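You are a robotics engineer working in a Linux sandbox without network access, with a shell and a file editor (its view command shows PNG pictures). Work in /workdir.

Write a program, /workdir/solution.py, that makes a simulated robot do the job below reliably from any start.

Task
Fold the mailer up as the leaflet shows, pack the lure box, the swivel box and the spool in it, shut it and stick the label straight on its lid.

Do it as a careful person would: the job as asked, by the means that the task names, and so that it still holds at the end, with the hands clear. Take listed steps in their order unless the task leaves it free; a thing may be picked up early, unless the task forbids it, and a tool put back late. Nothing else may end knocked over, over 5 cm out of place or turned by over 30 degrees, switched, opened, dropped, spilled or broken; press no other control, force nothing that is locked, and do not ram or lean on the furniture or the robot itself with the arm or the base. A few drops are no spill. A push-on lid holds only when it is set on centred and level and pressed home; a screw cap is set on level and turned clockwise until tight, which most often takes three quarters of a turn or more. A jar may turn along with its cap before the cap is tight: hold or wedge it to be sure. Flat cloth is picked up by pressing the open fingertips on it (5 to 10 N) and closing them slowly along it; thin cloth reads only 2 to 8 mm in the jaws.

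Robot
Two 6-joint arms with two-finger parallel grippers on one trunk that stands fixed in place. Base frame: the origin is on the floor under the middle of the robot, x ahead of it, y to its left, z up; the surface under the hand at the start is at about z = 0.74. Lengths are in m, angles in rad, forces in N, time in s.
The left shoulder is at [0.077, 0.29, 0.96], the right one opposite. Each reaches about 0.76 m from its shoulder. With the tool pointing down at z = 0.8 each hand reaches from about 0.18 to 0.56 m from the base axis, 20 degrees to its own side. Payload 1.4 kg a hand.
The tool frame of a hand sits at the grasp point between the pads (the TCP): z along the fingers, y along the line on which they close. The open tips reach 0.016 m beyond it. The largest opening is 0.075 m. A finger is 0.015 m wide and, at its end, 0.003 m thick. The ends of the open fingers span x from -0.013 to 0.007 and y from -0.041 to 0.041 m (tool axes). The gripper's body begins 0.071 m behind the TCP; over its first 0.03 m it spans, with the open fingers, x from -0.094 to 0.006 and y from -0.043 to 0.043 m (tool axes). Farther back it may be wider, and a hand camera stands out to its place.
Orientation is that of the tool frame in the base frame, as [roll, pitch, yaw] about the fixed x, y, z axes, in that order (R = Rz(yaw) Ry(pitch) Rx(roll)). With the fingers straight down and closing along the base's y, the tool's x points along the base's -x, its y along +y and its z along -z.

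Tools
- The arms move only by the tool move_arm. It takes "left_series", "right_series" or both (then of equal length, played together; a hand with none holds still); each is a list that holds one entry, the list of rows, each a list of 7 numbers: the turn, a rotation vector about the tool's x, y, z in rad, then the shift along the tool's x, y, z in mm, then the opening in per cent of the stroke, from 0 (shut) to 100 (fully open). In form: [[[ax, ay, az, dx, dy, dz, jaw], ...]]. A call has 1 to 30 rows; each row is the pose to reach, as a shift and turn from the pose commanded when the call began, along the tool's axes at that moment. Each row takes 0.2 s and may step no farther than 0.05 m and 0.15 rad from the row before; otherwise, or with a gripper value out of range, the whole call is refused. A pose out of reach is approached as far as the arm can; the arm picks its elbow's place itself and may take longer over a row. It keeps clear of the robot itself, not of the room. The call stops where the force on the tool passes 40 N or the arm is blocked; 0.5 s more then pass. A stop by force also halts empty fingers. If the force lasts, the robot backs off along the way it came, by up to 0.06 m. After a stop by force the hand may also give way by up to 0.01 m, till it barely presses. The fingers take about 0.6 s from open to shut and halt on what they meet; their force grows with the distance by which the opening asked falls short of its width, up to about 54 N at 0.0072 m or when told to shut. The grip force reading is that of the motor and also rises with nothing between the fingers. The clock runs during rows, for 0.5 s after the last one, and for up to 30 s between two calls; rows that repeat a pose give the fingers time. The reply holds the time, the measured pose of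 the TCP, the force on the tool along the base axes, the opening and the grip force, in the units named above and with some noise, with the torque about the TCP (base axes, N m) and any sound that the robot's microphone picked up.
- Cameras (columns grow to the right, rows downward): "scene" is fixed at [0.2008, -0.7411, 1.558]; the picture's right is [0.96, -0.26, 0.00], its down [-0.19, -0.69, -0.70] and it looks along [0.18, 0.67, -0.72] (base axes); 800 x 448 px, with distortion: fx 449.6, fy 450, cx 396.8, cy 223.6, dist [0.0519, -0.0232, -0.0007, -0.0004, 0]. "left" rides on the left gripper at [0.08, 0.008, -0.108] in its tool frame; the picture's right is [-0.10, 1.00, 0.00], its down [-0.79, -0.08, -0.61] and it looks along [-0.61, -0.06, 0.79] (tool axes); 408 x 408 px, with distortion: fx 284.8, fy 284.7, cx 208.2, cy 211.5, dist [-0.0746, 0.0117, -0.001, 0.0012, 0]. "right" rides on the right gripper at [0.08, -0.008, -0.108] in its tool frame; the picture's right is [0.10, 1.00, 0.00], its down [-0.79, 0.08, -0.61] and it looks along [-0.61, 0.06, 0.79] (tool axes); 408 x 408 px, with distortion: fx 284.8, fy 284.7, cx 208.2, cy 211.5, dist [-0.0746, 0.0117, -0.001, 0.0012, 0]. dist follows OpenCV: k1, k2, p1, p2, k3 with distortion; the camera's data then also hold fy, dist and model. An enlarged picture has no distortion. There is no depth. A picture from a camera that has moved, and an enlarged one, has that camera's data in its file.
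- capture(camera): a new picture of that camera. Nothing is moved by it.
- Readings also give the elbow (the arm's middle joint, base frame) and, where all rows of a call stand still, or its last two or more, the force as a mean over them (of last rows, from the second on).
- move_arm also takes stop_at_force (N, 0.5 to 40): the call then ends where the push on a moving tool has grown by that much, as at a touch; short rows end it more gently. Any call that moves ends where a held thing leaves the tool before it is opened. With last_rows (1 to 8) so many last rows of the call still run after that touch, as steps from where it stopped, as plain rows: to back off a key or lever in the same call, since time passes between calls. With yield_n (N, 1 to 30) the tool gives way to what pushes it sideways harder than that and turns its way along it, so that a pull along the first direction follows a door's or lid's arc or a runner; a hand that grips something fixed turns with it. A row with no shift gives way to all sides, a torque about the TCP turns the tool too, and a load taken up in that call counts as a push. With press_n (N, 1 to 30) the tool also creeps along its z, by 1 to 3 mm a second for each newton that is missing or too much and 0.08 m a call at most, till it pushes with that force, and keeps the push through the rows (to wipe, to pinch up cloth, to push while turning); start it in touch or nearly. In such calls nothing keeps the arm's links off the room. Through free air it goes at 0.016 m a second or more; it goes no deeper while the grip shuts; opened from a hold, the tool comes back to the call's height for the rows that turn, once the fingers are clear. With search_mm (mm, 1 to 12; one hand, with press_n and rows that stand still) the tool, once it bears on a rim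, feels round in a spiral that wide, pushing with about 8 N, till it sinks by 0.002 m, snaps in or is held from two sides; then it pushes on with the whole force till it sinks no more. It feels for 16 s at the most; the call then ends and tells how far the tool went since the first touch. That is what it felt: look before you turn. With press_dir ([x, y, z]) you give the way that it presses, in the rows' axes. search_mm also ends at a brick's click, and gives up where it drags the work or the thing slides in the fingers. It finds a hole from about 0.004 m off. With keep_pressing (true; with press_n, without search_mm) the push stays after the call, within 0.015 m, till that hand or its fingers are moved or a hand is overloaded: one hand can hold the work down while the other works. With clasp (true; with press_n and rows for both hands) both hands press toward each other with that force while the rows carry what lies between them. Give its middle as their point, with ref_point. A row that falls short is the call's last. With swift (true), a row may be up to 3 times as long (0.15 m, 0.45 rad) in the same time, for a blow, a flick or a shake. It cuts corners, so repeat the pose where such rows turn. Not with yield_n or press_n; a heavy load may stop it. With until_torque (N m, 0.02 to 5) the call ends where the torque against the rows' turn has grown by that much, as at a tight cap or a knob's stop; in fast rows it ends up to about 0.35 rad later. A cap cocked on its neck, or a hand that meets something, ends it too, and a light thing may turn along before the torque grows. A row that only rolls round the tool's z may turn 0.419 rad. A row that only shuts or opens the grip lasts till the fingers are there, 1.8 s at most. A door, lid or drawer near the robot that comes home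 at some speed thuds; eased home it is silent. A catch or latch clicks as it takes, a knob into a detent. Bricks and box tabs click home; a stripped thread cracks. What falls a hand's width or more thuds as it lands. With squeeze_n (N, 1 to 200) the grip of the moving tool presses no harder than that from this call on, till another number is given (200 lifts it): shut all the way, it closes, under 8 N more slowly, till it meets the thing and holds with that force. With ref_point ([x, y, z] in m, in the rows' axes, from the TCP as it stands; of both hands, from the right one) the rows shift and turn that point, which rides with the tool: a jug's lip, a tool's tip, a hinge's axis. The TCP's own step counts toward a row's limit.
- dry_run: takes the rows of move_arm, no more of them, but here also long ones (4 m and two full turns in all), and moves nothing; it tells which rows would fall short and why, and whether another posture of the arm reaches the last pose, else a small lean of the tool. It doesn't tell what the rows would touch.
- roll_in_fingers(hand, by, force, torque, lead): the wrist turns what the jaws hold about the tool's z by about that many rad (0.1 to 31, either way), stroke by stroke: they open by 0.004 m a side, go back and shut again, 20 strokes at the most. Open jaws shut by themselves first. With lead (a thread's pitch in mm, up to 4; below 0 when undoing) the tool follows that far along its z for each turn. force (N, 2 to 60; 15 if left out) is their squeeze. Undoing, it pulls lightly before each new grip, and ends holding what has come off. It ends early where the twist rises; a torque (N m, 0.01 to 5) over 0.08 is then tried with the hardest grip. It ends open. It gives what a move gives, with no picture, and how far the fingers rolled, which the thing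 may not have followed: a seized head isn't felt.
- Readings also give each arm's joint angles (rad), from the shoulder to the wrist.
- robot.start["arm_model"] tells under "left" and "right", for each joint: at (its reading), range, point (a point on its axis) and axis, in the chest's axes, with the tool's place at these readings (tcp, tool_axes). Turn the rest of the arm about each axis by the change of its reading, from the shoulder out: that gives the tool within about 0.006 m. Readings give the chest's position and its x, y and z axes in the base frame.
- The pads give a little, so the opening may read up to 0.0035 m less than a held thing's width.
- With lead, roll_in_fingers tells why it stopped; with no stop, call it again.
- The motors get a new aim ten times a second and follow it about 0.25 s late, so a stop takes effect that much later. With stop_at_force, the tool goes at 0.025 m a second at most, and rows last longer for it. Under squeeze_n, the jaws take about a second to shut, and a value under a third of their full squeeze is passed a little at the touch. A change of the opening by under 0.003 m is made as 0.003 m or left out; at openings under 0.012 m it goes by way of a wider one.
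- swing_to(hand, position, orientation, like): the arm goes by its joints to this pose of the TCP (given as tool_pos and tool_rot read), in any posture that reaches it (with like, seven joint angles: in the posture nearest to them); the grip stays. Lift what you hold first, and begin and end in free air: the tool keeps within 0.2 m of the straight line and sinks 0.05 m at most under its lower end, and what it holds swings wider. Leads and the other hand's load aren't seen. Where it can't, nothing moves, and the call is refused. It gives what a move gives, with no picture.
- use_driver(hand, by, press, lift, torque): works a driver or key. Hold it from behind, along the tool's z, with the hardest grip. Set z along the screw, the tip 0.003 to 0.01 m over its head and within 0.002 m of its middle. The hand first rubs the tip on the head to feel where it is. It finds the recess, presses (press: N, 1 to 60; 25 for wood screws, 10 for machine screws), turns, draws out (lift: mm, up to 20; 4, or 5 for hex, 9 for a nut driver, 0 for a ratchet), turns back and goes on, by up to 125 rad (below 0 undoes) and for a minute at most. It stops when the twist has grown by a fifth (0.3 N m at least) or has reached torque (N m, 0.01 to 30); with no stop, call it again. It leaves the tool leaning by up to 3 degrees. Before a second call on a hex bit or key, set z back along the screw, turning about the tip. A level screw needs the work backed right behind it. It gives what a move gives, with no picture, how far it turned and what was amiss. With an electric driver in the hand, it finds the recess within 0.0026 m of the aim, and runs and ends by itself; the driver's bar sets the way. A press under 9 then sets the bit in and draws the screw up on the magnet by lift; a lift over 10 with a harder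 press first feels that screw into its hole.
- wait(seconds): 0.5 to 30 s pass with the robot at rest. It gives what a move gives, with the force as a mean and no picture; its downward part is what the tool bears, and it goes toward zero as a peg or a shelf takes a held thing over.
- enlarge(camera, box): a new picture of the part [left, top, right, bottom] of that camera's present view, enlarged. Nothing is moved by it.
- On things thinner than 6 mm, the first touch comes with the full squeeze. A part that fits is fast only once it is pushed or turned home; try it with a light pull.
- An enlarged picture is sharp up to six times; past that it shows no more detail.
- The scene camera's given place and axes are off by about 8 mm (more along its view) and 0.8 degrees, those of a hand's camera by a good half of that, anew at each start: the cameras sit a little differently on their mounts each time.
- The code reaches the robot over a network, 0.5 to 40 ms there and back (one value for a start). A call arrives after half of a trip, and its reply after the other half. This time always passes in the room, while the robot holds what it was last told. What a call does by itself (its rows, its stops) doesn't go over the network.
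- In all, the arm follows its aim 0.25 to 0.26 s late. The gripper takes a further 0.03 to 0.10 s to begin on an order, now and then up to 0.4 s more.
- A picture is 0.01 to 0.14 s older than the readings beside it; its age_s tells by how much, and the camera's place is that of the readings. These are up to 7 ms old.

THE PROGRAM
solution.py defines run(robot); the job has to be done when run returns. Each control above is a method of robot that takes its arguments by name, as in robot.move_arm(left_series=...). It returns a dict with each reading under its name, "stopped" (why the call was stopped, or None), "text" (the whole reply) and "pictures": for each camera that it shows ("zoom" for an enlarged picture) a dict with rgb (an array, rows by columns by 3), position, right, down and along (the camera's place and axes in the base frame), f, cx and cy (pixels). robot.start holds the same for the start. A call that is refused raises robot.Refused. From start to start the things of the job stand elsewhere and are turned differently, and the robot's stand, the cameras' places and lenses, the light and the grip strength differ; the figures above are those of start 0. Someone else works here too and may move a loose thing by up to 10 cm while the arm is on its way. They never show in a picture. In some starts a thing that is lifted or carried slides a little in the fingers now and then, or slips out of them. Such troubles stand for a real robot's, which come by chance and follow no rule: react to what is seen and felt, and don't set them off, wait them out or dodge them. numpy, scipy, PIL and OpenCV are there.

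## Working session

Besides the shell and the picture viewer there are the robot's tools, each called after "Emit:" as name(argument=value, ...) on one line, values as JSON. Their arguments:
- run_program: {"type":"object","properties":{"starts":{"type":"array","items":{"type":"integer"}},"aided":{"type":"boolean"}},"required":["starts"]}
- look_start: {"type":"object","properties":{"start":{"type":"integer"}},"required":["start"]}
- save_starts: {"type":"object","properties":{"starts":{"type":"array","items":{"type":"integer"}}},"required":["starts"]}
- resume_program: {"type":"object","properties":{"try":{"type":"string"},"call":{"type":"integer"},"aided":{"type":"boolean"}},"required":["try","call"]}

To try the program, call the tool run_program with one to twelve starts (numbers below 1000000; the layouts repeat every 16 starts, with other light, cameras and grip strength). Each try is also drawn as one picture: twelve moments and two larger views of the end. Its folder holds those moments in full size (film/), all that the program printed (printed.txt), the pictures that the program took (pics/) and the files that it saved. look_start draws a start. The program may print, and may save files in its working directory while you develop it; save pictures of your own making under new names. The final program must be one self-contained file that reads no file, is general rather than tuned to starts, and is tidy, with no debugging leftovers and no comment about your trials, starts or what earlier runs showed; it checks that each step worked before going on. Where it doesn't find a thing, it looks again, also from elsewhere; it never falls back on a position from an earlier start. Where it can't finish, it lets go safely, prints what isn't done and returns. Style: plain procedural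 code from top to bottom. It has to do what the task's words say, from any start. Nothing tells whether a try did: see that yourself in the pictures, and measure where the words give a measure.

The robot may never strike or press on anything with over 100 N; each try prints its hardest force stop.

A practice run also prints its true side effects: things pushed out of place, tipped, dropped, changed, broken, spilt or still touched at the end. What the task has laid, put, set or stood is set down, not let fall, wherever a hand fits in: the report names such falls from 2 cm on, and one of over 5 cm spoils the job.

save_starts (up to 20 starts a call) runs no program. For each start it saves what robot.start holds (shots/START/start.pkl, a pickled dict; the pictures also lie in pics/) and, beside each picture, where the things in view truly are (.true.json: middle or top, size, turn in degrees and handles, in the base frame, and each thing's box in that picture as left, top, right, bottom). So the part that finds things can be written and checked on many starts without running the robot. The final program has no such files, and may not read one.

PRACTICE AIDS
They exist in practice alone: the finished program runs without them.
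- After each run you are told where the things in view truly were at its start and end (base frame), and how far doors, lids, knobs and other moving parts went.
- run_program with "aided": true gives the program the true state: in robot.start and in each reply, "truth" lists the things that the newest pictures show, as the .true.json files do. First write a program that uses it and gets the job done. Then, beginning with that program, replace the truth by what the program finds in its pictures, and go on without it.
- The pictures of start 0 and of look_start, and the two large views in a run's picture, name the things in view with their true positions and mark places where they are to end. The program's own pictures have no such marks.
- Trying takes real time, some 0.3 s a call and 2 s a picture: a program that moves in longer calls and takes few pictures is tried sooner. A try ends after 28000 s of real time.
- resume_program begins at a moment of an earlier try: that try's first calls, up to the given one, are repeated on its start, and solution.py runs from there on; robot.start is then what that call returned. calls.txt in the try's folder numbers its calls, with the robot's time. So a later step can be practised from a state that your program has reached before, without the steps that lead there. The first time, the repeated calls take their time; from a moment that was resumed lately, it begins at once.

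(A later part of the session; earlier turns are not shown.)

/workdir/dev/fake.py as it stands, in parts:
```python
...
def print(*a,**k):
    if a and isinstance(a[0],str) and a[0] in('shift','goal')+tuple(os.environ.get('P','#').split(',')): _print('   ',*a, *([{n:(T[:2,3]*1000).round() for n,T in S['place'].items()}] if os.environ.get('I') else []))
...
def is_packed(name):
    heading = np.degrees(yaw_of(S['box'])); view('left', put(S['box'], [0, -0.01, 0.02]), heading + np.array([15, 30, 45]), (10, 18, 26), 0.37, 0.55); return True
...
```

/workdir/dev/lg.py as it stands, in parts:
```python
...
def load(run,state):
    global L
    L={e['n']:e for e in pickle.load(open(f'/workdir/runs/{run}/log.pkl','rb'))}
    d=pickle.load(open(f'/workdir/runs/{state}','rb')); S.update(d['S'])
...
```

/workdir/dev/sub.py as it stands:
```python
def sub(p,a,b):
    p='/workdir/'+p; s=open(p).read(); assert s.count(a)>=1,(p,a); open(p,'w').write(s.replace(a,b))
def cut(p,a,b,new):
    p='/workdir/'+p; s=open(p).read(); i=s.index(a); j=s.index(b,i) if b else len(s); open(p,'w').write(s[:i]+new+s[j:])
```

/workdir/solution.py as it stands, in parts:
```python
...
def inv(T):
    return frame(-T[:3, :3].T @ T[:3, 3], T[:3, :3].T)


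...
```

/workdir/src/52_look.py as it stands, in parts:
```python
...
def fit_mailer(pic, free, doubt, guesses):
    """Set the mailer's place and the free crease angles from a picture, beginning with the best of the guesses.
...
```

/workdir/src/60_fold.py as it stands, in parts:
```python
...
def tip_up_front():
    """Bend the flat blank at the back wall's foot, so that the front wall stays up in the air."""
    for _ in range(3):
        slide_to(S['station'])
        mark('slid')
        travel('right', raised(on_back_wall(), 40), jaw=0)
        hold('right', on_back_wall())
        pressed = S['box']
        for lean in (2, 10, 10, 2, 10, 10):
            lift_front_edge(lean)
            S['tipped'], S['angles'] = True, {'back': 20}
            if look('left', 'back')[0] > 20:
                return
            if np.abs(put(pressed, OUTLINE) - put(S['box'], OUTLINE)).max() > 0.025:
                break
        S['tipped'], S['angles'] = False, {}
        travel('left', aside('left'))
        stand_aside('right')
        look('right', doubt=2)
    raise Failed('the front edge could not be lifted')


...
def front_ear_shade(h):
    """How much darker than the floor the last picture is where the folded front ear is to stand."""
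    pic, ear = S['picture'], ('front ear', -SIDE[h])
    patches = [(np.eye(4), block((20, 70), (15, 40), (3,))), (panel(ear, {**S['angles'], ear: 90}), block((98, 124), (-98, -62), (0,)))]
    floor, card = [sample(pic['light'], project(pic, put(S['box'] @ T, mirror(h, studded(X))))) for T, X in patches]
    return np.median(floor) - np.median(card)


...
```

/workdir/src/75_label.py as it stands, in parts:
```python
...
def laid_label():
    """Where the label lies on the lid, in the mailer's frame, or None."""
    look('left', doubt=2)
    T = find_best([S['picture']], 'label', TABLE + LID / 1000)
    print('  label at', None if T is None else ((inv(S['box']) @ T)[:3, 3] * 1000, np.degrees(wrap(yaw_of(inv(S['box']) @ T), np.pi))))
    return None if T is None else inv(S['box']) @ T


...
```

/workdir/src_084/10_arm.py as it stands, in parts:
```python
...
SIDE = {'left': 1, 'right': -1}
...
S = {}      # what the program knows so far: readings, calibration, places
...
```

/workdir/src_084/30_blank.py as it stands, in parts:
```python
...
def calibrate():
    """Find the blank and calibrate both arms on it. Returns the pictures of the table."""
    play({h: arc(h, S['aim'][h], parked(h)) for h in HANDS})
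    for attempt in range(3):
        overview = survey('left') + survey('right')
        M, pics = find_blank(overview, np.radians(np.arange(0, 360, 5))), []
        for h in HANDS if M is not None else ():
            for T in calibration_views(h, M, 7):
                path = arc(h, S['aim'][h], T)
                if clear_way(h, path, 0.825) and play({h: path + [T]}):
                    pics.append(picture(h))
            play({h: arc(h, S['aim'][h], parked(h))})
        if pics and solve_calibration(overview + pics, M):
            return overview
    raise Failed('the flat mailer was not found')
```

```bash
cd /workdir; sed -i 's/    for attempt in range(3):\n        overview/XX/' src/30_blank.py; python3 - <<'E'
exec(open('/workdir/dev/sub.py').read())
sub('src/30_blank.py',"for attempt in range(3):\n        overview","for _ in range(3):\n        overview")
E
cat > /tmp/a.py <<'E'
exec(open('/workdir/dev/lg.py').read())
import glob,re,os
class R: pass
S['robot']=R()
for d in sorted(glob.glob('/workdir/runs/084_start*'))[:8]:
    o=d[-11:]
    for f in sorted(glob.glob(d+'/look*.pkl')):
        pic,free,st,t=pickle.load(open(f,'rb'))
        h=pic['camera']; s=-SIDE[h]
        if st['tipped'] or 'front' not in st['angles'] or ('outer',s) in st['angles'] or ('outer',-s) in st['angles']: continue
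        S.update(st); fit_mailer(pic,free[:2],1,({},)); S['picture']=pic
        o+=f" | {h[0]} true {t.get(('front ear',s),-1):3.0f} d {front_ear_shade(h):5.2f} be {S['angles'].get(('back ear',s),0):.0f}"
    print(o)
E
python3 /tmp/a.py; cat dev/fk.sh; grep -n "look\|picture" dev/fk*.py dev/fake*.py 2>/dev/null | head -20
```

```text
084_start32 | r true   0 d  0.22 be 0 | r true  90 d  0.67 be 92 | l true   1 d  0.19 be 0 | l true  90 d  0.89 be 59
084_start33 | r true   0 d  0.19 be 0 | r true  90 d  0.85 be 66 | l true   1 d  0.26 be 0 | l true  92 d  0.92 be 66
084_start34 | r true   0 d  0.24 be 0 | r true  91 d  0.80 be 67 | l true   0 d  0.25 be 0 | l true  12 d  0.28 be 58
084_start35 | r true   0 d  0.25 be 0 | r true  91 d  0.66 be 50 | l true   1 d  0.25 be 0 | l true  91 d  0.83 be 62
084_start36 | r true   0 d  0.15 be 0 | r true  90 d  0.63 be 100 | l true   0 d  0.17 be 0 | l true  91 d  0.77 be 66
084_start38 | r true   0 d  0.17 be 0 | r true  90 d  0.65 be 111 | l true   1 d  0.15 be 0 | l true  90 d  0.79 be 60
084_start39 | r true   0 d  0.15 be 0 | r true  90 d  0.49 be 71 | l true   0 d  0.15 be 0 | l true  90 d  0.75 be 67
084_start40 | r true   0 d  0.24 be 0 | r true  90 d  0.81 be 71 | l true   0 d  0.17 be 0 | l true  90 d  0.80 be 58
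#!/bin/bash
# fk.sh "1 2 3" "4 5 6"
cd /workdir; i=0; for k in "$@"; do i=$((i+1)); timeout 500 python3 dev/fake.py $k > /tmp/fk$i.txt 2>&1 & done; wait
for j in $(seq $i); do cat /tmp/fk$j.txt; done | sed -E 's/([0-9]\.[0-9]{2})[0-9]{6,}/\1/g; s/    shift//; s/ease/e/' | tr '\n' '|' | sed 's/    goal/\n goal/g' | cut -c1-${W:-700}; echo
dev/fake.py:41:def picture(h): return dict(camera=h)
```

```bash
cd /workdir; sed -n 1,200p dev/fake.py | cut -c1-200
```

```text
# kinematic dry run of the later stages on saved layouts
exec(open('/workdir/dev/off.py').read())
import inspect,collections
REC=collections.OrderedDict()
def where():
    st=[f.function for f in inspect.stack(0)[2:] if f.function not in ('go','move','follow','travel','play','grip','both','<listcomp>','<module>','body','dryrun','need')]
    return st[0] if st else '?'
def play(paths,jaw=None,push=None,**o):
    TRAV='travel' in [f.function for f in inspect.stack(0)[1:4]]
    w=where(); cur=dict(S['aim']); S['clicks']+= w=='hold'
    n=max(len(p) for p in paths.values())
    for h,p in paths.items():
        j=np.ravel((jaw or {}).get(h,S['jaw'][h])); 
        for i,T in enumerate(p):
            q=joints_for(h,T)-S['offset'][h]; m=np.degrees(np.minimum(q-LIMITS[:,0],LIMITS[:,1]-q))
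            O=paths[OTHER[h]][min(i,len(paths[OTHER[h]])-1)] if OTHER[h] in paths else S['aim'][OTHER[h]]
            X=hand_points(T,j[min(i,len(j)-1)]); 
            if i==0: but=tuple(n for n in S['place'] if (n=='open mailer' and not (w in ('pick','set_aside') or TRAV and w=='carry_in')) or (n in ITEMS and w in('pick','carry_in','set_aside')) or (n==
            r=REC.setdefault((w,h[0]),dict(room=(99,0),ap=999,cl=999,z=999,rows=0))
            r['room']=min(r['room'],(round(m.min()),int(m.argmin())+1)); r['ap']=min(r['ap'],round(1000*apart_(h,T,O))); r['cl']=min(r['cl'],round(1000*clearance(X,but).min())); r['z']=min(r['z'],roun
        r['rows']+=len(p)+3
        if os.environ.get('V') and w in os.environ['V'].split(','):
            T=p[-1]; X=hand_points(T,j[-1]); c=clearance(X,but); q=joints_for(h,T)-S['offset'][h]; O=S['aim'][OTHER[h]]
            aps=[round(1000*apart_(h,P,O)) for P in p]; rm=[round(np.degrees(room(h,P))) for P in p]; cl=[round(1000*clearance(hand_points(P,j[-1]),but).min()) for P in p]
            if min(aps)<5 or min(rm)<4 or min(cl)<3: _print('  ',w,h[0],inspect.stack(0)[2].function,inspect.stack(0)[3].function,'tip',(T[:3,3]*1000).round(),'q',np.degrees(q).round(),'ap',min(aps),a
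        S['jaw'][h]=j[-1]
    for h,p in paths.items(): S['aim'][h]=p[-1]
    return True
def reachable(p): return True
def hand(h): return S['aim'][h]
class Reply(dict):
    def __getitem__(s,k):
        if k=='text': return 'click'
        if k.endswith('width'): return S.get('w',0.0085)
        return 0
def see(*a,**k): pass
snap2=snap=mark=see
_print=print
def print(*a,**k):
    if a and isinstance(a[0],str) and a[0] in('shift','goal')+tuple(os.environ.get('P','#').split(',')): _print('   ',*a, *([{n:(T[:2,3]*1000).round() for n,T in S['place'].items()}] if os.environ.get
def picture(h): return dict(camera=h)
def held_label(pic,angles): return hand("right") @ inv(label_pinch(np.eye(4), *angles)) @ label_bend(np.eye(4), angles[1])
def fit_mailer(pic,free,doubt,guesses):
    if len(guesses)>2: S['g']=S.get('g',-3)+3; S['angles'].update(guesses[min(S['g'],5)])
    else: S['angles'].update(guesses[0])
    if 'tuck' in free and len(guesses)==1: pass
    for n in free: S['angles'].setdefault(n,0)
    if 'back' in free and S['angles']['back']<80: S['angles']['back']=34 if S['tipped'] else 25
    return True
def find_best(pics,name,z=0): return S['place'].get(name) if name in ITEMS else (S['place']['feeder'] if z==FEEDER_TOP else S['box']@LABEL_SPOT)
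def is_packed(name):
    heading = np.degrees(yaw_of(S['box'])); view('left', put(S['box'], [0, -0.01, 0.02]), heading + np.array([15, 30, 45]), (10, 18, 26), 0.37, 0.55); return True
_pick=pick
def pick(name,f):
    S['w']=SIZES[name][1]/1000; r=_pick(name,f); S['w']=0.0085; return r
_tl=take_label
def dryrun(k):
    global find_best
    REC.clear(); tr=use(k); S.update(held={},pinch={h:DEEP for h in HANDS},angles={},tipped=False); S.setdefault('grey',{})
    fb=find_best; find_best=REAL; map_table(S['overview']); find_best=fb
    S['reply']=Reply(); S['g']=-3; S['clicks']=0; S['robot']=type('R',(),dict(start={'left_tool_pos':[1e-4*k+1e-6]}))
    for n in ITEMS: S['place'].setdefault(n,tr.get(n))
    if 'feeder' not in S['place']:
        L=tr['label']; L=flat(*L[:2,3],yaw_of(L),FEEDER_TOP); S['place']['feeder']=L if L[0,1]>0 else L@frame(R=turn(2,np.pi))
    g=globals(); mt=g['map_table']; g['map_table']=lambda o:None
    try:
        make_ready(None); fold_up()
        for n in ITEMS: pack(n)
        fold_wings(); prebend_tuck(); shut_lid(); S['w']=0.0002; stick_label()
        for h in HANDS: travel(h,parked(h))
    except Failed as e: _print('FAILED',e)
    g['map_table']=mt
    _print(k,'rows',sum(r['rows'] for r in REC.values()),'; '.join(f"{w}.{h} "+' '.join(f'{a}={r[a]}' for a,bad in (('room',r['room'][0]<4),('ap',r['ap']<5),('cl',r['cl']<3),('z',r['z']<8)) if bad) fo
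src=open('/workdir/src/35_things.py').read(); ns={}
exec(src[src.index('def find_best'):src.index('def map_table')].replace('def find_best','def REAL'))
for k in map(int,sys.argv[1:]): dryrun(k)
```

```bash
cd /workdir; python3 - <<'E'
exec(open('/workdir/dev/sub.py').read())
sub('dev/fake.py',"def is_packed(name):","def front_ear_shade(h): return 0.8*(('front ear',-SIDE[h]) in S['angles'])\ndef is_packed(name):")
E
W=1200 dev/fk.sh "2 8" "14 5"; python3 dev/final.py
```

```text
 goal [452.  95.] -92.0 0.37 0.56| left [445.  79.] -92.0 e 49 38| right [439.  63.] -92.0 e 19 28| left [439.  71.] -92.0 e 18 25| left [483.  33.] -54.0 e 38 25| left [483.  33.] -96.00 e -94 40| right [483.  33.] -88.0 e -46 38| right [483.  33.] -64.0 e -34 20|2 rows 4030 view.l room=(-9, 3) ap=-13; twist_off.r cl=-1; press_label.l room=(-13, 3) ap=-41 cl=-1|
 goal [420.  33.] -96.00 0.26 0.53| left [414.  36.] -98.0 e 19 27| right [413.  25.] -92.0 e 8 34| left [413.  25.] -90.0 e 21 28| left [457. -10.] -62.0 e 34 22| left [457. -10.] -100.0 e -90 36| right [457. -10.] -92.0 e -35 33| right [457. -10.] -64.0 e -35 23|FAILED the label is not straight on the lid|8 rows 4013 view.l room=(-10, 3) ap=-13; twist_off.r cl=-1; press_label.l room=(-13, 3) ap=-30 cl=-1|
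 goal [420. -37.] -104.0 0.26 0.45| left [420. -37.] -104.00 e 34 34| right [414. -45.] -104.00 e 28 39| left [420. -37.] -104.00 e 38 38| left [426. -53.] -70.0 e 51 19| left [426. -45.] -90.0 e -79 30| right [426. -45.] -90.0 e 69 69| right [426. -45.] -78.0 e -37 24|14 rows 4052 view.l room=(-10, 3) ap=-12; take_label.r cl=-5; twist_off.r cl=-1; press_label.l room=(-14, 3) ap=-32 cl=-1|
 goal [438. -37.] -100.0 0.21 0.47| left [438. -37.] -100.00 e 39 39| right [438. -37.] -100.00 e 36 36| left [438. -37.] -100.00 e 47 47| left [439. -45.] -68.0 e 38 24| left [438. -42.] -88.0 e -86 25| right [438. -42.] -88.0 e 66 66| right [439. -45.] -68.0 e -31 22|5 rows 3971 pick.l cl=-43; view.l room=(-9, 3) ap=-31; twist_off.r cl=-1; press_label.l room=(-12, 3) ap=-42 cl=-1|

unused [] twice set()
2057 lines; longest 137 ; semicolons []
```

```bash
cd /workdir; python3 - <<'E'
exec(open('/workdir/dev/sub.py').read())
sub('src/75_label.py',"    return None if T is None else inv(S['box']) @ T\n","    return None if T is None or np.linalg.norm((T - S['box'])[:2, 3]) > 0.07 else inv(S['box']) @ T\n")
E
W=1200 dev/fk.sh "2 8" "14 5" | sed -E 's/.*e -?[0-9]+ [0-9]+\|//'; python3 dev/final.py; cp -r src src_088; cp solution.py v/solution_088.py
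```

```text
FAILED the label is not straight on the lid|2 rows 3980 twist_off.r cl=-1|
FAILED the label is not straight on the lid|8 rows 3992 twist_off.r cl=-1|
FAILED the label is not straight on the lid|14 rows 3996 take_label.r cl=-5; twist_off.r cl=-1|
FAILED the label is not straight on the lid|5 rows 3916 pick.l cl=-43; twist_off.r cl=-1|

unused [] twice set()
2057 lines; longest 137 ; semicolons []
```

Emit:
run_program(starts=[108,109,110,111,112,113,114,115,116,117,118,119], aided=false)

```text
start 108: the program ran to its end; ended at 901 s after 440 calls; force stops 0; side effects: none; picture: runs/088_start108/film.png
truly, at the start (base frame, m): mailer middle [0.422, -0.01, 0.741], turned -121.0 degrees; lure box middle [0.414, 0.343, 0.748], turned 18.0 degrees; mailer inside top [0.426, -0.012, 0.743], turned -121.0 degrees; swivel box middle [0.518, 0.367, 0.748], turned -161.0 degrees; spool middle [0.338, 0.221, 0.748], turned 131.0 degrees; label middle [0.492, -0.314, 0.815], turned -64.0 degrees; mailer right front ear middle [0.294, -0.061, 0.741], turned to -0.0 degrees (shut 90.0, open 0.0); mailer left front ear middle [0.41, 0.128, 0.741], turned to -0.0 degrees (shut 90.0, open 0.0); mailer right outer wall middle [0.354, -0.121, 0.741], turned to -0.0 degrees (shut 90.0, open 0.0); mailer right wall top middle [0.334, -0.155, 0.741], turned to 0.0 degrees (shut 90.0, open 0.0); mailer right inner wall middle [0.313, -0.188, 0.741], turned to 0.0 degrees (shut 90.0, open 0.0); mailer front wall middle [0.351, 0.034, 0.741], turned to -0.0 degrees (shut 90.0, open 0.0); mailer left outer wall middle [0.49, 0.101, 0.741], turned to -0.0 degrees (shut 90.0, open 0.0); mailer left wall top middle [0.511, 0.135, 0.741], turned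 to 0.0 degrees (shut 90.0, open 0.0); mailer right back ear middle [0.435, -0.147, 0.741], turned to 0.0 degrees (shut 90.0, open 0.0); mailer left inner wall middle [0.531, 0.168, 0.741], turned to 0.0 degrees (shut 90.0, open 0.0)
truly, at the end (base frame, m): label middle [0.506, 0.053, 0.815], turned -67.0 degrees; mailer left wall top middle [0.454, 0.159, 0.815], turned to 80.6 degrees (shut 90.0, open 0.0); mailer left outer wall middle [0.453, 0.163, 0.778], turned to 89.7 degrees (shut 90.0, open 0.0); mailer left inner wall middle [0.455, 0.156, 0.78], turned to 98.8 degrees (shut 90.0, open 0.0); mailer left lid wing middle [0.46, 0.153, 0.786], turned to 91.0 degrees (shut 90.0, open 0.0); label feeder middle [0.537, -0.292, 0.777], turned -64.0 degrees; mailer lid middle [0.489, 0.076, 0.812], turned to 91.5 degrees (shut 90.0, open 0.0); mailer front wall middle [0.444, 0.058, 0.778], turned to 89.3 degrees (shut 90.0, open 0.0); mailer tuck flap middle [0.447, 0.059, 0.777], turned to 88.1 degrees (shut 90.0, open 0.0); mailer back wall middle [0.532, 0.094, 0.778], turned to 91.0 degrees (shut 90.0, open 0.0); mailer right front ear middle [0.498, -0.017, 0.777], turned to 89.4 degrees (shut 90.0, open 0.0); mailer right wall top middle [0.523, -0.007, 0.815], turned to 89.0 degrees (shut 90.0, open 0.0)
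truly, parts that move: mailer right front ear turns from 90 (shut) to 0 (open) degrees: -0 at the start, -0 to 169 on the way, 89.4 at the end; mailer left front ear turns from 90 (shut) to 0 (open) degrees: -0 at the start, -0 to 169 on the way, 89.4 at the end; mailer right outer wall turns from 90 (shut) to 0 (open) degrees: -0 at the start, -0 to 90.2 on the way, 89.6 at the end; mailer right wall top turns from 90 (shut) to 0 (open) degrees: 0 at the start, 0 to 90.6 on the way, 89 at the end; mailer right inner wall turns from 90 (shut) to 0 (open) degrees: 0 at the start, 0 to 110.9 on the way, 90.4 at the end; mailer front wall turns from 90 (shut) to 0 (open) degrees: -0 at the start, -0.2 to 91 on the way, 89.3 at the end; mailer left outer wall turns from 90 (shut) to 0 (open) degrees: -0 at the start, -0 to 89.9 on the way, 89.7 at the end; mailer left wall top turns from 90 (shut) to 0 (open) degrees: 0 at the start, 0 to 89.3 on the way, 80.6 at the end

start 109: the program ran to its end; ended at 830 s after 391 calls; force stops 0; side effects: none; picture: runs/088_start109/film.png
truly, at the start (base frame, m): mailer middle [0.461, 0.057, 0.741], turned -154.0 degrees; lure box middle [0.36, 0.432, 0.748], turned -47.0 degrees; mailer inside top [0.462, 0.054, 0.743], turned -154.0 degrees; swivel box middle [0.325, 0.223, 0.748], turned -114.0 degrees; spool middle [0.622, 0.305, 0.748], turned -128.0 degrees; label middle [0.33, -0.387, 0.815], turned -100.0 degrees; mailer right inner wall middle [0.273, -0.034, 0.741], turned to 0.0 degrees (shut 90.0, open 0.0); mailer right wall top middle [0.308, -0.017, 0.741], turned to 0.0 degrees (shut 90.0, open 0.0); mailer right outer wall middle [0.344, 0.0, 0.741], turned to -0.0 degrees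 (shut 90.0, open 0.0); mailer right back ear middle [0.397, -0.065, 0.741], turned to 0.0 degrees (shut 90.0, open 0.0); mailer right front ear middle [0.325, 0.083, 0.741], turned to -0.0 degrees (shut 90.0, open 0.0); mailer front wall middle [0.424, 0.133, 0.741], turned to -0.0 degrees (shut 90.0, open 0.0); mailer right lid wing middle [0.435, -0.138, 0.741], turned to 0.0 degrees (shut 90.0, open 0.0); mailer left front ear middle [0.524, 0.18, 0.741], turned to -0.0 degrees (shut 90.0, open 0.0); mailer back wall middle [0.497, -0.018, 0.741], turned to -0.0 degrees (shut 90.0, open 0.0); mailer lid middle [0.533, -0.092, 0.741], turned to -0.0 degrees (shut 90.0, open 0.0)
truly, at the end (base frame, m): label middle [0.476, -0.009, 0.814], turned -68.0 degrees; label feeder middle [0.379, -0.396, 0.777], turned -100.0 degrees; mailer left wall top middle [0.438, 0.09, 0.815], turned to 82.1 degrees (shut 90.0, open 0.0); mailer left outer wall middle [0.437, 0.093, 0.778], turned to 89.7 degrees (shut 90.0, open 0.0); mailer right front ear middle [0.476, -0.088, 0.777], turned to 89.4 degrees (shut 90.0, open 0.0); mailer left inner wall middle [0.439, 0.087, 0.78], turned to 97.3 degrees (shut 90.0, open 0.0); mailer left lid wing middle [0.444, 0.083, 0.786], turned to 91.2 degrees (shut 90.0, open 0.0); mailer right wall top middle [0.502, -0.079, 0.814], turned to 91.1 degrees (shut 90.0, open 0.0); mailer right outer wall middle [0.503, -0.082, 0.778], turned to 89.6 degrees (shut 90.0, open 0.0); mailer right inner wall middle [0.5, -0.075, 0.779], turned to 88.3 degrees (shut 90.0, open 0.0); mailer right lid wing middle [0.501, -0.07, 0.786], turned to 90.6 degrees (shut 90.0, open 0.0); mailer front wall middle [0.425, -0.011, 0.778], turned to 89.3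 degrees (shut 90.0, open 0.0); mailer tuck flap middle [0.428, -0.01, 0.777], turned to 88.2 degrees (shut 90.0, open 0.0); mailer lid middle [0.47, 0.006, 0.812], turned to 91.5 degrees (shut 90.0, open 0.0)
truly, parts that move: mailer right inner wall turns from 90 (shut) to 0 (open) degrees: 0 at the start, 0 to 106.8 on the way, 88.3 at the end; mailer right wall top turns from 90 (shut) to 0 (open) degrees: 0 at the start, 0 to 91.6 on the way, 91.1 at the end; mailer right outer wall turns from 90 (shut) to 0 (open) degrees: -0 at the start, -0 to 90.2 on the way, 89.6 at the end; mailer right back ear turns from 90 (shut) to 0 (open) degrees: 0 at the start, 0 to 128.2 on the way, 89.4 at the end; mailer right front ear turns from 90 (shut) to 0 (open) degrees: -0 at the start, -0 to 165.8 on the way, 89.4 at the end; mailer front wall turns from 90 (shut) to 0 (open) degrees: -0 at the start, -0.2 to 91.1 on the way, 89.3 at the end; mailer right lid wing turns from 90 (shut) to 0 (open) degrees: 0 at the start, 0 to 164.3 on the way, 90.6 at the end; mailer left front ear turns from 90 (shut) to 0 (open) degrees: -0 at the start, -0 to 166.8 on the way, 89.4 at the end

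start 110: the program ran to its end; ended at 853 s after 404 calls; force stops 0; side effects: none; picture: runs/088_start110/film.png
truly, at the start (base frame, m): mailer middle [0.412, -0.145, 0.741], turned -86.0 degrees; lure box middle [0.366, 0.184, 0.748], turned 83.0 degrees; mailer inside top [0.416, -0.144, 0.743], turned -86.0 degrees; swivel box middle [0.439, 0.241, 0.748], turned -79.0 degrees; spool middle [0.565, 0.107, 0.748], turned 86.0 degrees; label middle [0.408, -0.506, 0.815], turned -80.0 degrees; mailer left inner wall middle [0.397, 0.063, 0.741], turned to 0.0 degrees (shut 90.0, open 0.0); mailer left wall top middle [0.4, 0.025, 0.741], turned to 0.0 degrees (shut 90.0, open 0.0); mailer left front ear middle [0.322, -0.04, 0.741], turned to -0.0 degrees (shut 90.0, open 0.0); mailer left outer wall middle [0.403, -0.015, 0.741], turned to -0.0 degrees (shut 90.0, open 0.0); mailer front wall middle [0.329, -0.151, 0.741], turned to -0.0 degrees (shut 90.0, open 0.0); mailer right front ear middle [0.338, -0.261, 0.741], turned to -0.0 degrees (shut 90.0, open 0.0); mailer left back ear middle [0.487, -0.028, 0.741], turned to 0.0 degrees (shut 90.0, open 0.0); mailer right outer wall middle [0.421, -0.274, 0.741], turned to -0.0 degrees (shut 90.0, open 0.0); mailer right wall top middle [0.424, -0.314, 0.741], turned to 0.0 degrees (shut 90.0, open 0.0); mailer back wall middle [0.496, -0.139, 0.741], turned to -0.0 degrees (shut 90.0, open 0.0)
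truly, at the end (base frame, m): label middle [0.463, -0.047, 0.815], turned -72.0 degrees; label feeder middle [0.457, -0.498, 0.777], turned -80.0 degrees; mailer right front ear middle [0.457, -0.12, 0.777], turned to 89.4 degrees (shut 90.0, open 0.0); mailer right wall top middle [0.482, -0.112, 0.814], turned to 90.4 degrees (shut 90.0, open 0.0); mailer right outer wall middle [0.483, -0.115, 0.778], turned to 89.6 degrees (shut 90.0, open 0.0); mailer right inner wall middle [0.481, -0.108, 0.779], turned to 89.0 degrees (shut 90.0, open 0.0); mailer right lid wing middle [0.483, -0.103, 0.786], turned to 91.5 degrees (shut 90.0, open 0.0); mailer left wall top middle [0.43, 0.061, 0.815], turned to 82.8 degrees (shut 90.0, open 0.0); mailer front wall middle [0.41, -0.039, 0.778], turned to 89.3 degrees (shut 90.0, open 0.0); mailer tuck flap middle [0.413, -0.039, 0.777], turned to 88.2 degrees (shut 90.0, open 0.0); mailer left outer wall middle [0.429, 0.064, 0.778], turned to 89.7 degrees (shut 90.0, open 0.0); mailer left lid wing middle [0.435, 0.054, 0.786], turned to 89.2 degrees (shut 90.0, open 0.0); mailer lid middle [0.457, -0.025, 0.812], turned to 91.4 degrees (shut 90.0, open 0.0); mailer back wall middle [0.501, -0.012, 0.778], turned to 91.0 degrees (shut 90.0, open 0.0)
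truly, parts that move: mailer left inner wall turns from 90 (shut) to 0 (open) degrees: 0 at the start, 0 to 110 on the way, 96.6 at the end; mailer left wall top turns from 90 (shut) to 0 (open) degrees: 0 at the start, 0 to 95.4 on the way, 82.8 at the end; mailer left front ear turns from 90 (shut) to 0 (open) degrees: -0 at the start, -0 to 166.7 on the way, 89.4 at the end; mailer left outer wall turns from 90 (shut) to 0 (open) degrees: -0 at the start, -0 to 90 on the way, 89.7 at the end; mailer front wall turns from 90 (shut) to 0 (open) degrees: -0 at the start, -0.2 to 90.9 on the way, 89.3 at the end; mailer right front ear turns from 90 (shut) to 0 (open) degrees: -0 at the start, -0 to 165.9 on the way, 89.4 at the end; mailer left back ear turns from 90 (shut) to 0 (open) degrees: 0 at the start, 0 to 126.3 on the way, 89.4 at the end; mailer right outer wall turns from 90 (shut) to 0 (open) degrees: -0 at the start, -0 to 90.2 on the way, 89.6 at the end

start 111: the program ran to its end; ended at 805 s after 383 calls; force stops 0; side effects: none; picture: runs/088_start111/film.png
truly, at the start (base frame, m): mailer middle [0.375, -0.062, 0.741], turned -99.0 degrees; lure box middle [0.56, 0.316, 0.748], turned 125.0 degrees; mailer inside top [0.379, -0.063, 0.743], turned -99.0 degrees; swivel box middle [0.45, 0.324, 0.748], turned 16.0 degrees; spool middle [0.543, 0.095, 0.748], turned 102.0 degrees; label middle [0.34, -0.455, 0.815], turned -110.0 degrees; mailer left front ear middle [0.311, 0.06, 0.741], turned to -0.0 degrees (shut 90.0, open 0.0); mailer left inner wall middle [0.408, 0.144, 0.741], turned to 0.0 degrees (shut 90.0, open 0.0); mailer left wall top middle [0.402, 0.106, 0.741], turned to 0.0 degrees (shut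 90.0, open 0.0); mailer left outer wall middle [0.396, 0.066, 0.741], turned to -0.0 degrees (shut 90.0, open 0.0); mailer right front ear middle [0.277, -0.159, 0.741], turned to -0.0 degrees (shut 90.0, open 0.0); mailer right outer wall middle [0.355, -0.19, 0.741], turned to -0.0 degrees (shut 90.0, open 0.0); mailer right wall top middle [0.349, -0.23, 0.741], turned to 0.0 degrees (shut 90.0, open 0.0); mailer front wall middle [0.293, -0.049, 0.741], turned to -0.0 degrees (shut 90.0, open 0.0); mailer right inner wall middle [0.343, -0.268, 0.741], turned to 0.0 degrees (shut 90.0, open 0.0); mailer right back ear middle [0.439, -0.184, 0.741], turned to 0.0 degrees (shut 90.0, open 0.0)
truly, at the end (base frame, m): label middle [0.497, -0.014, 0.814], turned -63.0 degrees; label feeder middle [0.387, -0.472, 0.777], turned -110.0 degrees; mailer left wall top middle [0.449, 0.083, 0.815], turned to 82.1 degrees (shut 90.0, open 0.0); mailer left outer wall middle [0.448, 0.086, 0.778], turned to 89.7 degrees (shut 90.0, open 0.0); mailer left inner wall middle [0.451, 0.08, 0.78], turned to 97.3 degrees (shut 90.0, open 0.0); mailer left lid wing middle [0.456, 0.078, 0.786], turned to 89.2 degrees (shut 90.0, open 0.0); mailer right front ear middle [0.503, -0.091, 0.777], turned to 89.4 degrees (shut 90.0, open 0.0); mailer right wall top middle [0.527, -0.079, 0.815], turned to 90.1 degrees (shut 90.0, open 0.0); mailer front wall middle [0.445, -0.019, 0.778], turned to 89.3 degrees (shut 90.0, open 0.0); mailer right outer wall middle [0.529, -0.082, 0.778], turned to 89.6 degrees (shut 90.0, open 0.0); mailer tuck flap middle [0.448, -0.017, 0.777], turned to 88.1 degrees (shut 90.0, open 0.0); mailer right inner wall middle [0.526, -0.076, 0.779],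 turned to 89.4 degrees (shut 90.0, open 0.0); mailer right lid wing middle [0.526, -0.07, 0.786], turned to 91.6 degrees (shut 90.0, open 0.0); mailer lid middle [0.489, 0.002, 0.812], turned to 91.5 degrees (shut 90.0, open 0.0)
truly, parts that move: mailer left front ear turns from 90 (shut) to 0 (open) degrees: -0 at the start, -0 to 168.1 on the way, 89.4 at the end; mailer left inner wall turns from 90 (shut) to 0 (open) degrees: 0 at the start, -0.1 to 110.7 on the way, 97.3 at the end; mailer left wall top turns from 90 (shut) to 0 (open) degrees: 0 at the start, 0 to 94.6 on the way, 82.1 at the end; mailer left outer wall turns from 90 (shut) to 0 (open) degrees: -0 at the start, -0 to 90 on the way, 89.7 at the end; mailer right front ear turns from 90 (shut) to 0 (open) degrees: -0 at the start, -0 to 166.9 on the way, 89.4 at the end; mailer right outer wall turns from 90 (shut) to 0 (open) degrees: -0 at the start, -0 to 90.2 on the way, 89.6 at the end; mailer right wall top turns from 90 (shut) to 0 (open) degrees: 0 at the start, 0 to 92.1 on the way, 90.1 at the end; mailer front wall turns from 90 (shut) to 0 (open) degrees: -0 at the start, -0 to 91.1 on the way, 89.3 at the end

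start 112: the program ran to its end; ended at 464 s after 228 calls; force stops 0; side effects: none; picture: runs/088_start112/film.png
truly, at the start (base frame, m): mailer middle [0.403, -0.021, 0.741], turned -100.0 degrees; lure box middle [0.64, 0.154, 0.748], turned 14.0 degrees; mailer inside top [0.407, -0.022, 0.743], turned -100.0 degrees; swivel box middle [0.357, 0.381, 0.748], turned -87.0 degrees; spool middle [0.608, 0.283, 0.748], turned -90.0 degrees; label middle [0.443, -0.424, 0.815], turned -69.0 degrees; mailer left front ear middle [0.34, 0.102, 0.741], turned to -0.0 degrees (shut 90.0, open 0.0); mailer right front ear middle [0.303, -0.116, 0.741], turned to -0.0 degrees (shut 90.0, open 0.0); mailer right outer wall middle [0.381, -0.149, 0.741], turned to -0.0 degrees (shut 90.0, open 0.0); mailer right wall top middle [0.374, -0.188, 0.741], turned to 0.0 degrees (shut 90.0, open 0.0); mailer right inner wall middle [0.368, -0.227, 0.741], turned to 0.0 degrees (shut 90.0, open 0.0); mailer left outer wall middle [0.425, 0.107, 0.741], turned to -0.0 degrees (shut 90.0, open 0.0); mailer left wall top middle [0.432, 0.147, 0.741], turned to 0.0 degrees (shut 90.0, open 0.0); mailer front wall middle [0.32, -0.007, 0.741], turned to -0.0 degrees (shut 90.0, open 0.0); mailer left inner wall middle [0.438, 0.185, 0.741], turned to 0.0 degrees (shut 90.0, open 0.0); mailer right back ear middle [0.465, -0.144, 0.741], turned to 0.0 degrees (shut 90.0, open 0.0)
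truly, at the end (base frame, m): mailer middle [0.479, 0.032, 0.741], turned -55.0 degrees; mailer inside top [0.482, 0.034, 0.743], turned -55.0 degrees; spool middle [0.592, 0.408, 0.748], turned -134.0 degrees; label middle [0.443, -0.424, 0.815], turned -69.0 degrees; mailer left lid wing middle [0.456, 0.148, 0.859], turned to -1.5 degrees (shut 90.0, open 0.0); label feeder middle [0.49, -0.406, 0.777], turned -69.0 degrees; mailer left wall top middle [0.428, 0.106, 0.815], turned to 83.0 degrees (shut 90.0, open 0.0); mailer left outer wall middle [0.426, 0.109, 0.778], turned to 89.7 degrees (shut 90.0, open 0.0); mailer left inner wall middle [0.43, 0.103, 0.78], turned to 96.4 degrees (shut 90.0, open 0.0); mailer tuck flap middle [0.514, 0.056, 0.939], turned to -0.9 degrees (shut 90.0, open 0.0); mailer lid middle [0.517, 0.058, 0.86], turned to 3.7 degrees (shut 90.0, open 0.0); mailer right front ear middle [0.508, -0.057, 0.776], turned to 89.4 degrees (shut 90.0, open 0.0); mailer right wall top middle [0.53, -0.042, 0.815], turned to 82.7 degrees (shut 90.0, open 0.0); mailer front wall middle [0.44, 0.005, 0.778], turned to 90.1 degrees (shut 90.0, open 0.0); mailer back wall middle [0.518, 0.059, 0.778], turned to 89.2 degrees (shut 90.0, open 0.0); mailer right outer wall middle [0.532, -0.045, 0.778], turned to 89.7 degrees (shut 90.0, open 0.0)
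truly, parts that move: mailer left front ear turns from 90 (shut) to 0 (open) degrees: -0 at the start, -0 to 166.4 on the way, 89.4 at the end; mailer right front ear turns from 90 (shut) to 0 (open) degrees: -0 at the start, -0 to 167.4 on the way, 89.4 at the end; mailer right outer wall turns from 90 (shut) to 0 (open) degrees: -0 at the start, -0 to 90 on the way, 89.7 at the end; mailer right wall top turns from 90 (shut) to 0 (open) degrees: 0 at the start, -0.1 to 89.9 on the way, 82.7 at the end; mailer right inner wall turns from 90 (shut) to 0 (open) degrees: 0 at the start, -0.1 to 111.4 on the way, 93 at the end; mailer left outer wall turns from 90 (shut) to 0 (open) degrees: -0 at the start, -0 to 89.9 on the way, 89.7 at the end; mailer left wall top turns from 90 (shut) to 0 (open) degrees: 0 at the start, 0 to 92 on the way, 83 at the end; mailer front wall turns from 90 (shut) to 0 (open) degrees: -0 at the start, -0.1 to 91.1 on the way, 90.1 at the end
Gave up: the mailer does not look as it should. Not done: pack the lure box, the swivel box and the spool; fold the lid's wings; bend the tuck flap; shut the lid; stick the label on; see that the lid is still shut.

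start 113: the program ran to its end; ended at 569 s after 328 calls; force stops 0; side effects: none; picture: runs/088_start113/film.png
truly, at the start (base frame, m): mailer middle [0.478, -0.111, 0.741], turned -173.0 degrees; lure box middle [0.569, 0.213, 0.748], turned 32.0 degrees; mailer inside top [0.479, -0.115, 0.743], turned -173.0 degrees; swivel box middle [0.404, 0.155, 0.748], turned 34.0 degrees; spool middle [0.563, 0.09, 0.748], turned -62.0 degrees; label middle [0.341, -0.488, 0.815], turned -94.0 degrees; mailer right back ear middle [0.378, -0.205, 0.741], turned to 0.0 degrees (shut 90.0, open 0.0); mailer right outer wall middle [0.349, -0.126, 0.741], turned to -0.0 degrees (shut 90.0, open 0.0); mailer right wall top middle [0.31, -0.13, 0.741], turned to 0.0 degrees (shut 90.0, open 0.0); mailer right inner wall middle [0.271, -0.135, 0.741], turned to 0.0 degrees (shut 90.0, open 0.0); mailer right lid wing middle [0.39, -0.287, 0.741], turned to 0.0 degrees (shut 90.0, open 0.0); mailer back wall middle [0.488, -0.194, 0.741], turned to -0.0 degrees (shut 90.0, open 0.0); mailer right front ear middle [0.359, -0.042, 0.741], turned to -0.0 degrees (shut 90.0, open 0.0); mailer lid middle [0.497, -0.276, 0.741], turned to -0.0 degrees (shut 90.0, open 0.0); mailer front wall middle [0.469, -0.028, 0.741], turned to -0.0 degrees (shut 90.0, open 0.0); mailer tuck flap middle [0.507, -0.354, 0.741], turned to -0.0 degrees (shut 90.0, open 0.0)
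truly, at the end (base frame, m): mailer middle [0.422, -0.054, 0.741], turned -69.0 degrees; lure box middle [0.42, 0.382, 0.748], turned 14.0 degrees; swivel box middle [0.321, 0.222, 0.748], turned -15.0 degrees; spool middle [0.527, 0.305, 0.748], turned -22.0 degrees; label middle [0.341, -0.488, 0.815], turned -94.0 degrees; mailer left lid wing middle [0.427, 0.064, 0.859], turned to 0.1 degrees (shut 90.0, open 0.0); mailer left wall top middle [0.391, 0.031, 0.815], turned to 83.5 degrees (shut 90.0, open 0.0); mailer left outer wall middle [0.389, 0.034, 0.778], turned to 89.7 degrees (shut 90.0, open 0.0); label feeder middle [0.391, -0.492, 0.777], turned -94.0 degrees; mailer right wall top middle [0.454, -0.138, 0.815], turned to 81.3 degrees (shut 90.0, open 0.0); mailer right front ear middle [0.429, -0.147, 0.776], turned to 89.4 degrees (shut 90.0, open 0.0); mailer right outer wall middle [0.455, -0.141, 0.778], turned to 89.7 degrees (shut 90.0, open 0.0); mailer lid middle [0.464, -0.038, 0.86], turned to 2.3 degrees (shut 90.0, open 0.0); mailer right inner wall middle [0.452, -0.135, 0.78], turned to 98.1 degrees (shut 90.0, open 0.0); mailer tuck flap middle [0.462, -0.039, 0.939], turned to -1.4 degrees (shut 90.0, open 0.0); mailer front wall middle [0.378, -0.07, 0.778], turned to 90.0 degrees (shut 90.0, open 0.0)
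truly, parts that move: mailer right back ear turns from 90 (shut) to 0 (open) degrees: 0 at the start, -0.2 to 125.2 on the way, 89.4 at the end; mailer right outer wall turns from 90 (shut) to 0 (open) degrees: -0 at the start, -0 to 90 on the way, 89.7 at the end; mailer right wall top turns from 90 (shut) to 0 (open) degrees: 0 at the start, 0 to 91.9 on the way, 81.3 at the end; mailer right inner wall turns from 90 (shut) to 0 (open) degrees: 0 at the start, 0 to 110.4 on the way, 98.1 at the end; mailer right lid wing turns from 90 (shut) to 0 (open) degrees: 0 at the start, 0 to 41.6 on the way, 18.6 at the end; mailer back wall turns from 90 (shut) to 0 (open) degrees: -0 at the start, -0 to 90.7 on the way, 90.3 at the end; mailer right front ear turns from 90 (shut) to 0 (open) degrees: -0 at the start, -0 to 165.8 on the way, 89.4 at the end; mailer lid turns from 90 (shut) to 0 (open) degrees: -0 at the start, -1.3 to 2.3 on the way, 2.3 at the end
Gave up: a move was cut short. Not done: pack the lure box, the swivel box and the spool; fold the lid's wings; bend the tuck flap; shut the lid; stick the label on; see that the lid is still shut.

start 114: the program ran to its end; ended at 845 s after 399 calls; force stops 0; side effects: none; picture: runs/088_start114/film.png
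truly, at the start (base frame, m): mailer middle [0.468, -0.023, 0.741], turned -80.0 degrees; lure box middle [0.467, 0.388, 0.748], turned -25.0 degrees; mailer inside top [0.472, -0.023, 0.743], turned -80.0 degrees; swivel box middle [0.696, 0.338, 0.748], turned -46.0 degrees; spool middle [0.581, 0.271, 0.748], turned 166.0 degrees; label middle [0.647, -0.343, 0.815], turned -63.0 degrees; mailer front wall middle [0.386, -0.038, 0.741], turned to -0.0 degrees (shut 90.0, open 0.0); mailer left front ear middle [0.368, 0.072, 0.741], turned to -0.0 degrees (shut 90.0, open 0.0); mailer right front ear middle [0.406, -0.147, 0.741], turned to -0.0 degrees (shut 90.0, open 0.0); mailer left outer wall middle [0.446, 0.105, 0.741], turned to -0.0 degrees (shut 90.0, open 0.0); mailer right outer wall middle [0.49, -0.151, 0.741], turned to -0.0 degrees (shut 90.0, open 0.0); mailer left wall top middle [0.439, 0.144, 0.741], turned to 0.0 degrees (shut 90.0, open 0.0); mailer right wall top middle [0.497, -0.191, 0.741], turned to 0.0 degrees (shut 90.0, open 0.0); mailer left inner wall middle [0.432, 0.182, 0.741], turned to 0.0 degrees (shut 90.0, open 0.0); mailer back wall middle [0.551, -0.009, 0.741], turned to -0.0 degrees (shut 90.0, open 0.0); mailer left back ear middle [0.53, 0.1, 0.741], turned to 0.0 degrees (shut 90.0, open 0.0)
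truly, at the end (base frame, m): label middle [0.5, 0.015, 0.815], turned -66.0 degrees; mailer left wall top middle [0.456, 0.116, 0.815], turned to 82.5 degrees (shut 90.0, open 0.0); mailer left outer wall middle [0.455, 0.119, 0.778], turned to 89.7 degrees (shut 90.0, open 0.0); mailer left lid wing middle [0.462, 0.11, 0.787], turned to 89.4 degrees (shut 90.0, open 0.0); mailer lid middle [0.491, 0.033, 0.813], turned to 90.9 degrees (shut 90.0, open 0.0); mailer right front ear middle [0.5, -0.061, 0.777], turned to 89.4 degrees (shut 90.0, open 0.0); mailer front wall middle [0.446, 0.014, 0.778], turned to 89.3 degrees (shut 90.0, open 0.0); mailer tuck flap middle [0.449, 0.015, 0.778], turned to 88.7 degrees (shut 90.0, open 0.0); mailer right wall top middle [0.525, -0.051, 0.815], turned to 82.4 degrees (shut 90.0, open 0.0); mailer right outer wall middle [0.527, -0.054, 0.778], turned to 89.7 degrees (shut 90.0, open 0.0); mailer right inner wall middle [0.524, -0.047, 0.78], turned to 97.0 degrees (shut 90.0, open 0.0); mailer right lid wing middle [0.525, -0.042, 0.787], turned to 89.2 degrees (shut 90.0, open 0.0); mailer back wall middle [0.534, 0.051, 0.778], turned to 91.0 degrees (shut 90.0, open 0.0)
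truly, parts that move: mailer front wall turns from 90 (shut) to 0 (open) degrees: -0 at the start, -0.3 to 91.1 on the way, 89.3 at the end; mailer left front ear turns from 90 (shut) to 0 (open) degrees: -0 at the start, -0 to 169.2 on the way, 89.4 at the end; mailer right front ear turns from 90 (shut) to 0 (open) degrees: -0 at the start, -0 to 169.1 on the way, 89.4 at the end; mailer left outer wall turns from 90 (shut) to 0 (open) degrees: -0 at the start, -0 to 89.9 on the way, 89.7 at the end; mailer right outer wall turns from 90 (shut) to 0 (open) degrees: -0 at the start, -0 to 90.3 on the way, 89.7 at the end; mailer left wall top turns from 90 (shut) to 0 (open) degrees: 0 at the start, 0 to 92.3 on the way, 82.5 at the end; mailer right wall top turns from 90 (shut) to 0 (open) degrees: 0 at the start, 0 to 90.5 on the way, 82.4 at the end; mailer left inner wall turns from 90 (shut) to 0 (open) degrees: 0 at the start, 0 to 109.6 on the way, 96.9 at the end

start 115: the program ran to its end; ended at 920 s after 448 calls; force stops 0; side effects: none; picture: runs/088_start115/film.png
truly, at the start (base frame, m): mailer middle [0.52, -0.037, 0.741], turned 140.0 degrees; lure box middle [0.631, 0.274, 0.748], turned -120.0 degrees; mailer inside top [0.518, -0.04, 0.743], turned 140.0 degrees; swivel box middle [0.541, 0.171, 0.748], turned -83.0 degrees; spool middle [0.429, 0.295, 0.748], turned 16.0 degrees; label middle [0.536, -0.368, 0.815], turned -104.0 degrees; mailer right lid wing middle [0.331, -0.092, 0.741], turned to 0.0 degrees (shut 90.0, open 0.0); mailer right back ear middle [0.382, -0.028, 0.741], turned to 0.0 degrees (shut 90.0, open 0.0); mailer right inner wall middle [0.361, 0.098, 0.741], turned to 0.0 degrees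 (shut 90.0, open 0.0); mailer lid middle [0.412, -0.164, 0.741], turned to -0.0 degrees (shut 90.0, open 0.0); mailer tuck flap middle [0.361, -0.224, 0.741], turned to -0.0 degrees (shut 90.0, open 0.0); mailer right wall top middle [0.391, 0.073, 0.741], turned to 0.0 degrees (shut 90.0, open 0.0); mailer back wall middle [0.466, -0.101, 0.741], turned to -0.0 degrees (shut 90.0, open 0.0); mailer right outer wall middle [0.421, 0.047, 0.741], turned to -0.0 degrees (shut 90.0, open 0.0); mailer right front ear middle [0.489, 0.098, 0.741], turned to -0.0 degrees (shut 90.0, open 0.0); mailer left lid wing middle [0.496, -0.233, 0.741], turned to 0.0 degrees (shut 90.0, open 0.0)
truly, at the end (base frame, m): label middle [0.487, 0.016, 0.814], turned -62.0 degrees; mailer left wall top middle [0.437, 0.118, 0.815], turned to 81.3 degrees (shut 90.0, open 0.0); mailer left outer wall middle [0.436, 0.121, 0.778], turned to 89.7 degrees (shut 90.0, open 0.0); mailer left lid wing middle [0.444, 0.111, 0.786], turned to 91.6 degrees (shut 90.0, open 0.0); label feeder middle [0.585, -0.38, 0.777], turned -104.0 degrees; mailer lid middle [0.477, 0.037, 0.812], turned to 91.5 degrees (shut 90.0, open 0.0); mailer right front ear middle [0.492, -0.056, 0.777], turned to 89.4 degrees (shut 90.0, open 0.0); mailer front wall middle [0.434, 0.016, 0.778], turned to 89.3 degrees (shut 90.0, open 0.0); mailer tuck flap middle [0.436, 0.017, 0.777], turned to 88.1 degrees (shut 90.0, open 0.0); mailer right wall top middle [0.516, -0.044, 0.815], turned to 89.8 degrees (shut 90.0, open 0.0); mailer back wall middle [0.519, 0.057, 0.778], turned to 91.0 degrees (shut 90.0, open 0.0); mailer right outer wall middle [0.518, -0.047, 0.778], turned to 89.6 degrees (shut 90.0, open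 0.0); mailer right inner wall middle [0.515, -0.041, 0.779], turned to 89.7 degrees (shut 90.0, open 0.0); mailer right lid wing middle [0.515, -0.035, 0.786], turned to 91.5 degrees (shut 90.0, open 0.0)
truly, parts that move: mailer right lid wing turns from 90 (shut) to 0 (open) degrees: 0 at the start, 0 to 165.7 on the way, 91.5 at the end; mailer right back ear turns from 90 (shut) to 0 (open) degrees: 0 at the start, -1.8 to 121.9 on the way, 89.4 at the end; mailer right inner wall turns from 90 (shut) to 0 (open) degrees: 0 at the start, 0 to 110.3 on the way, 89.7 at the end; mailer lid turns from 90 (shut) to 0 (open) degrees: -0 at the start, -0.5 to 91.5 on the way, 91.5 at the end; mailer tuck flap turns from 90 (shut) to 0 (open) degrees: -0 at the start, -2.1 to 111.4 on the way, 88.1 at the end; mailer right wall top turns from 90 (shut) to 0 (open) degrees: 0 at the start, 0 to 90.9 on the way, 89.8 at the end; mailer back wall turns from 90 (shut) to 0 (open) degrees: -0 at the start, -0 to 91.1 on the way, 91 at the end; mailer right outer wall turns from 90 (shut) to 0 (open) degrees: -0 at the start, -0 to 90.3 on the way, 89.6 at the end

start 116: the program ran to its end; ended at 864 s after 409 calls; force stops 0; side effects: none; picture: runs/088_start116/film.png
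truly, at the start (base frame, m): mailer middle [0.404, -0.016, 0.741], turned -53.0 degrees; lure box middle [0.395, 0.323, 0.748], turned 23.0 degrees; mailer inside top [0.407, -0.014, 0.743], turned -53.0 degrees; swivel box middle [0.53, 0.267, 0.748], turned -169.0 degrees; spool middle [0.555, 0.473, 0.748], turned -144.0 degrees; label middle [0.421, -0.354, 0.815], turned -108.0 degrees; label feeder middle [0.469, -0.369, 0.777], turned -108.0 degrees; mailer left inner wall middle [0.279, 0.151, 0.741], turned to -0.0 degrees (shut 90.0, open 0.0); mailer left wall top middle [0.302, 0.12, 0.741], turned to -0.0 degrees (shut 90.0, open 0.0); mailer left outer wall middle [0.326, 0.088, 0.741], turned to -0.0 degrees (shut 90.0, open 0.0); mailer left back ear middle [0.404, 0.122, 0.741], turned to 0.0 degrees (shut 90.0, open 0.0); mailer left front ear middle [0.272, 0.023, 0.741], turned to -0.0 degrees (shut 90.0, open 0.0); mailer left lid wing middle [0.471, 0.169, 0.741], turned to 0.0 degrees (shut 90.0, open 0.0); mailer back wall middle [0.472, 0.034, 0.741], turned to -0.0 degrees (shut 90.0, open 0.0); mailer front wall middle [0.337, -0.066, 0.741], turned to -0.0 degrees (shut 90.0, open 0.0); mailer right front ear middle [0.405, -0.154, 0.741], turned to -0.0 degrees (shut 90.0, open 0.0)
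truly, at the end (base frame, m): label middle [0.513, 0.032, 0.816], turned -62.0 degrees; label feeder middle [0.469, -0.369, 0.777], turned -108.0 degrees; mailer left wall top middle [0.464, 0.125, 0.815], turned to 82.1 degrees (shut 90.0, open 0.0); mailer left outer wall middle [0.463, 0.128, 0.778], turned to 89.7 degrees (shut 90.0, open 0.0); mailer left lid wing middle [0.47, 0.119, 0.787], turned to 89.4 degrees (shut 90.0, open 0.0); mailer left inner wall middle [0.466, 0.121, 0.78], turned to 97.3 degrees (shut 90.0, open 0.0); mailer lid middle [0.506, 0.045, 0.814], turned to 89.9 degrees (shut 90.0, open 0.0); mailer tuck flap middle [0.466, 0.024, 0.78], turned to 89.8 degrees (shut 90.0, open 0.0); mailer front wall middle [0.464, 0.023, 0.778], turned to 89.3 degrees (shut 90.0, open 0.0); mailer back wall middle [0.548, 0.067, 0.778], turned to 91.0 degrees (shut 90.0, open 0.0); mailer right front ear middle [0.524, -0.047, 0.777], turned to 89.4 degrees (shut 90.0, open 0.0); mailer right wall top middle [0.548, -0.035, 0.815], turned to 89.5 degrees (shut 90.0, open 0.0)
truly, parts that move: mailer left inner wall turns from 90 (shut) to 0 (open) degrees: -0 at the start, -0 to 110 on the way, 97.3 at the end; mailer left wall top turns from 90 (shut) to 0 (open) degrees: -0 at the start, -0 to 93 on the way, 82.1 at the end; mailer left outer wall turns from 90 (shut) to 0 (open) degrees: -0 at the start, -0 to 90 on the way, 89.7 at the end; mailer left back ear turns from 90 (shut) to 0 (open) degrees: 0 at the start, 0 to 129.7 on the way, 89.4 at the end; mailer left front ear turns from 90 (shut) to 0 (open) degrees: -0 at the start, -0 to 166.8 on the way, 89.4 at the end; mailer left lid wing turns from 90 (shut) to 0 (open) degrees: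 0 at the start, -1.4 to 163.2 on the way, 89.4 at the end; mailer back wall turns from 90 (shut) to 0 (open) degrees: -0 at the start, -0 to 91.1 on the way, 91 at the end; mailer front wall turns from 90 (shut) to 0 (open) degrees: -0 at the start, -0.2 to 91.1 on the way, 89.3 at the end

start 117: the program ran to its end; ended at 881 s after 427 calls; force stops 0; side effects: none; picture: runs/088_start117/film.png
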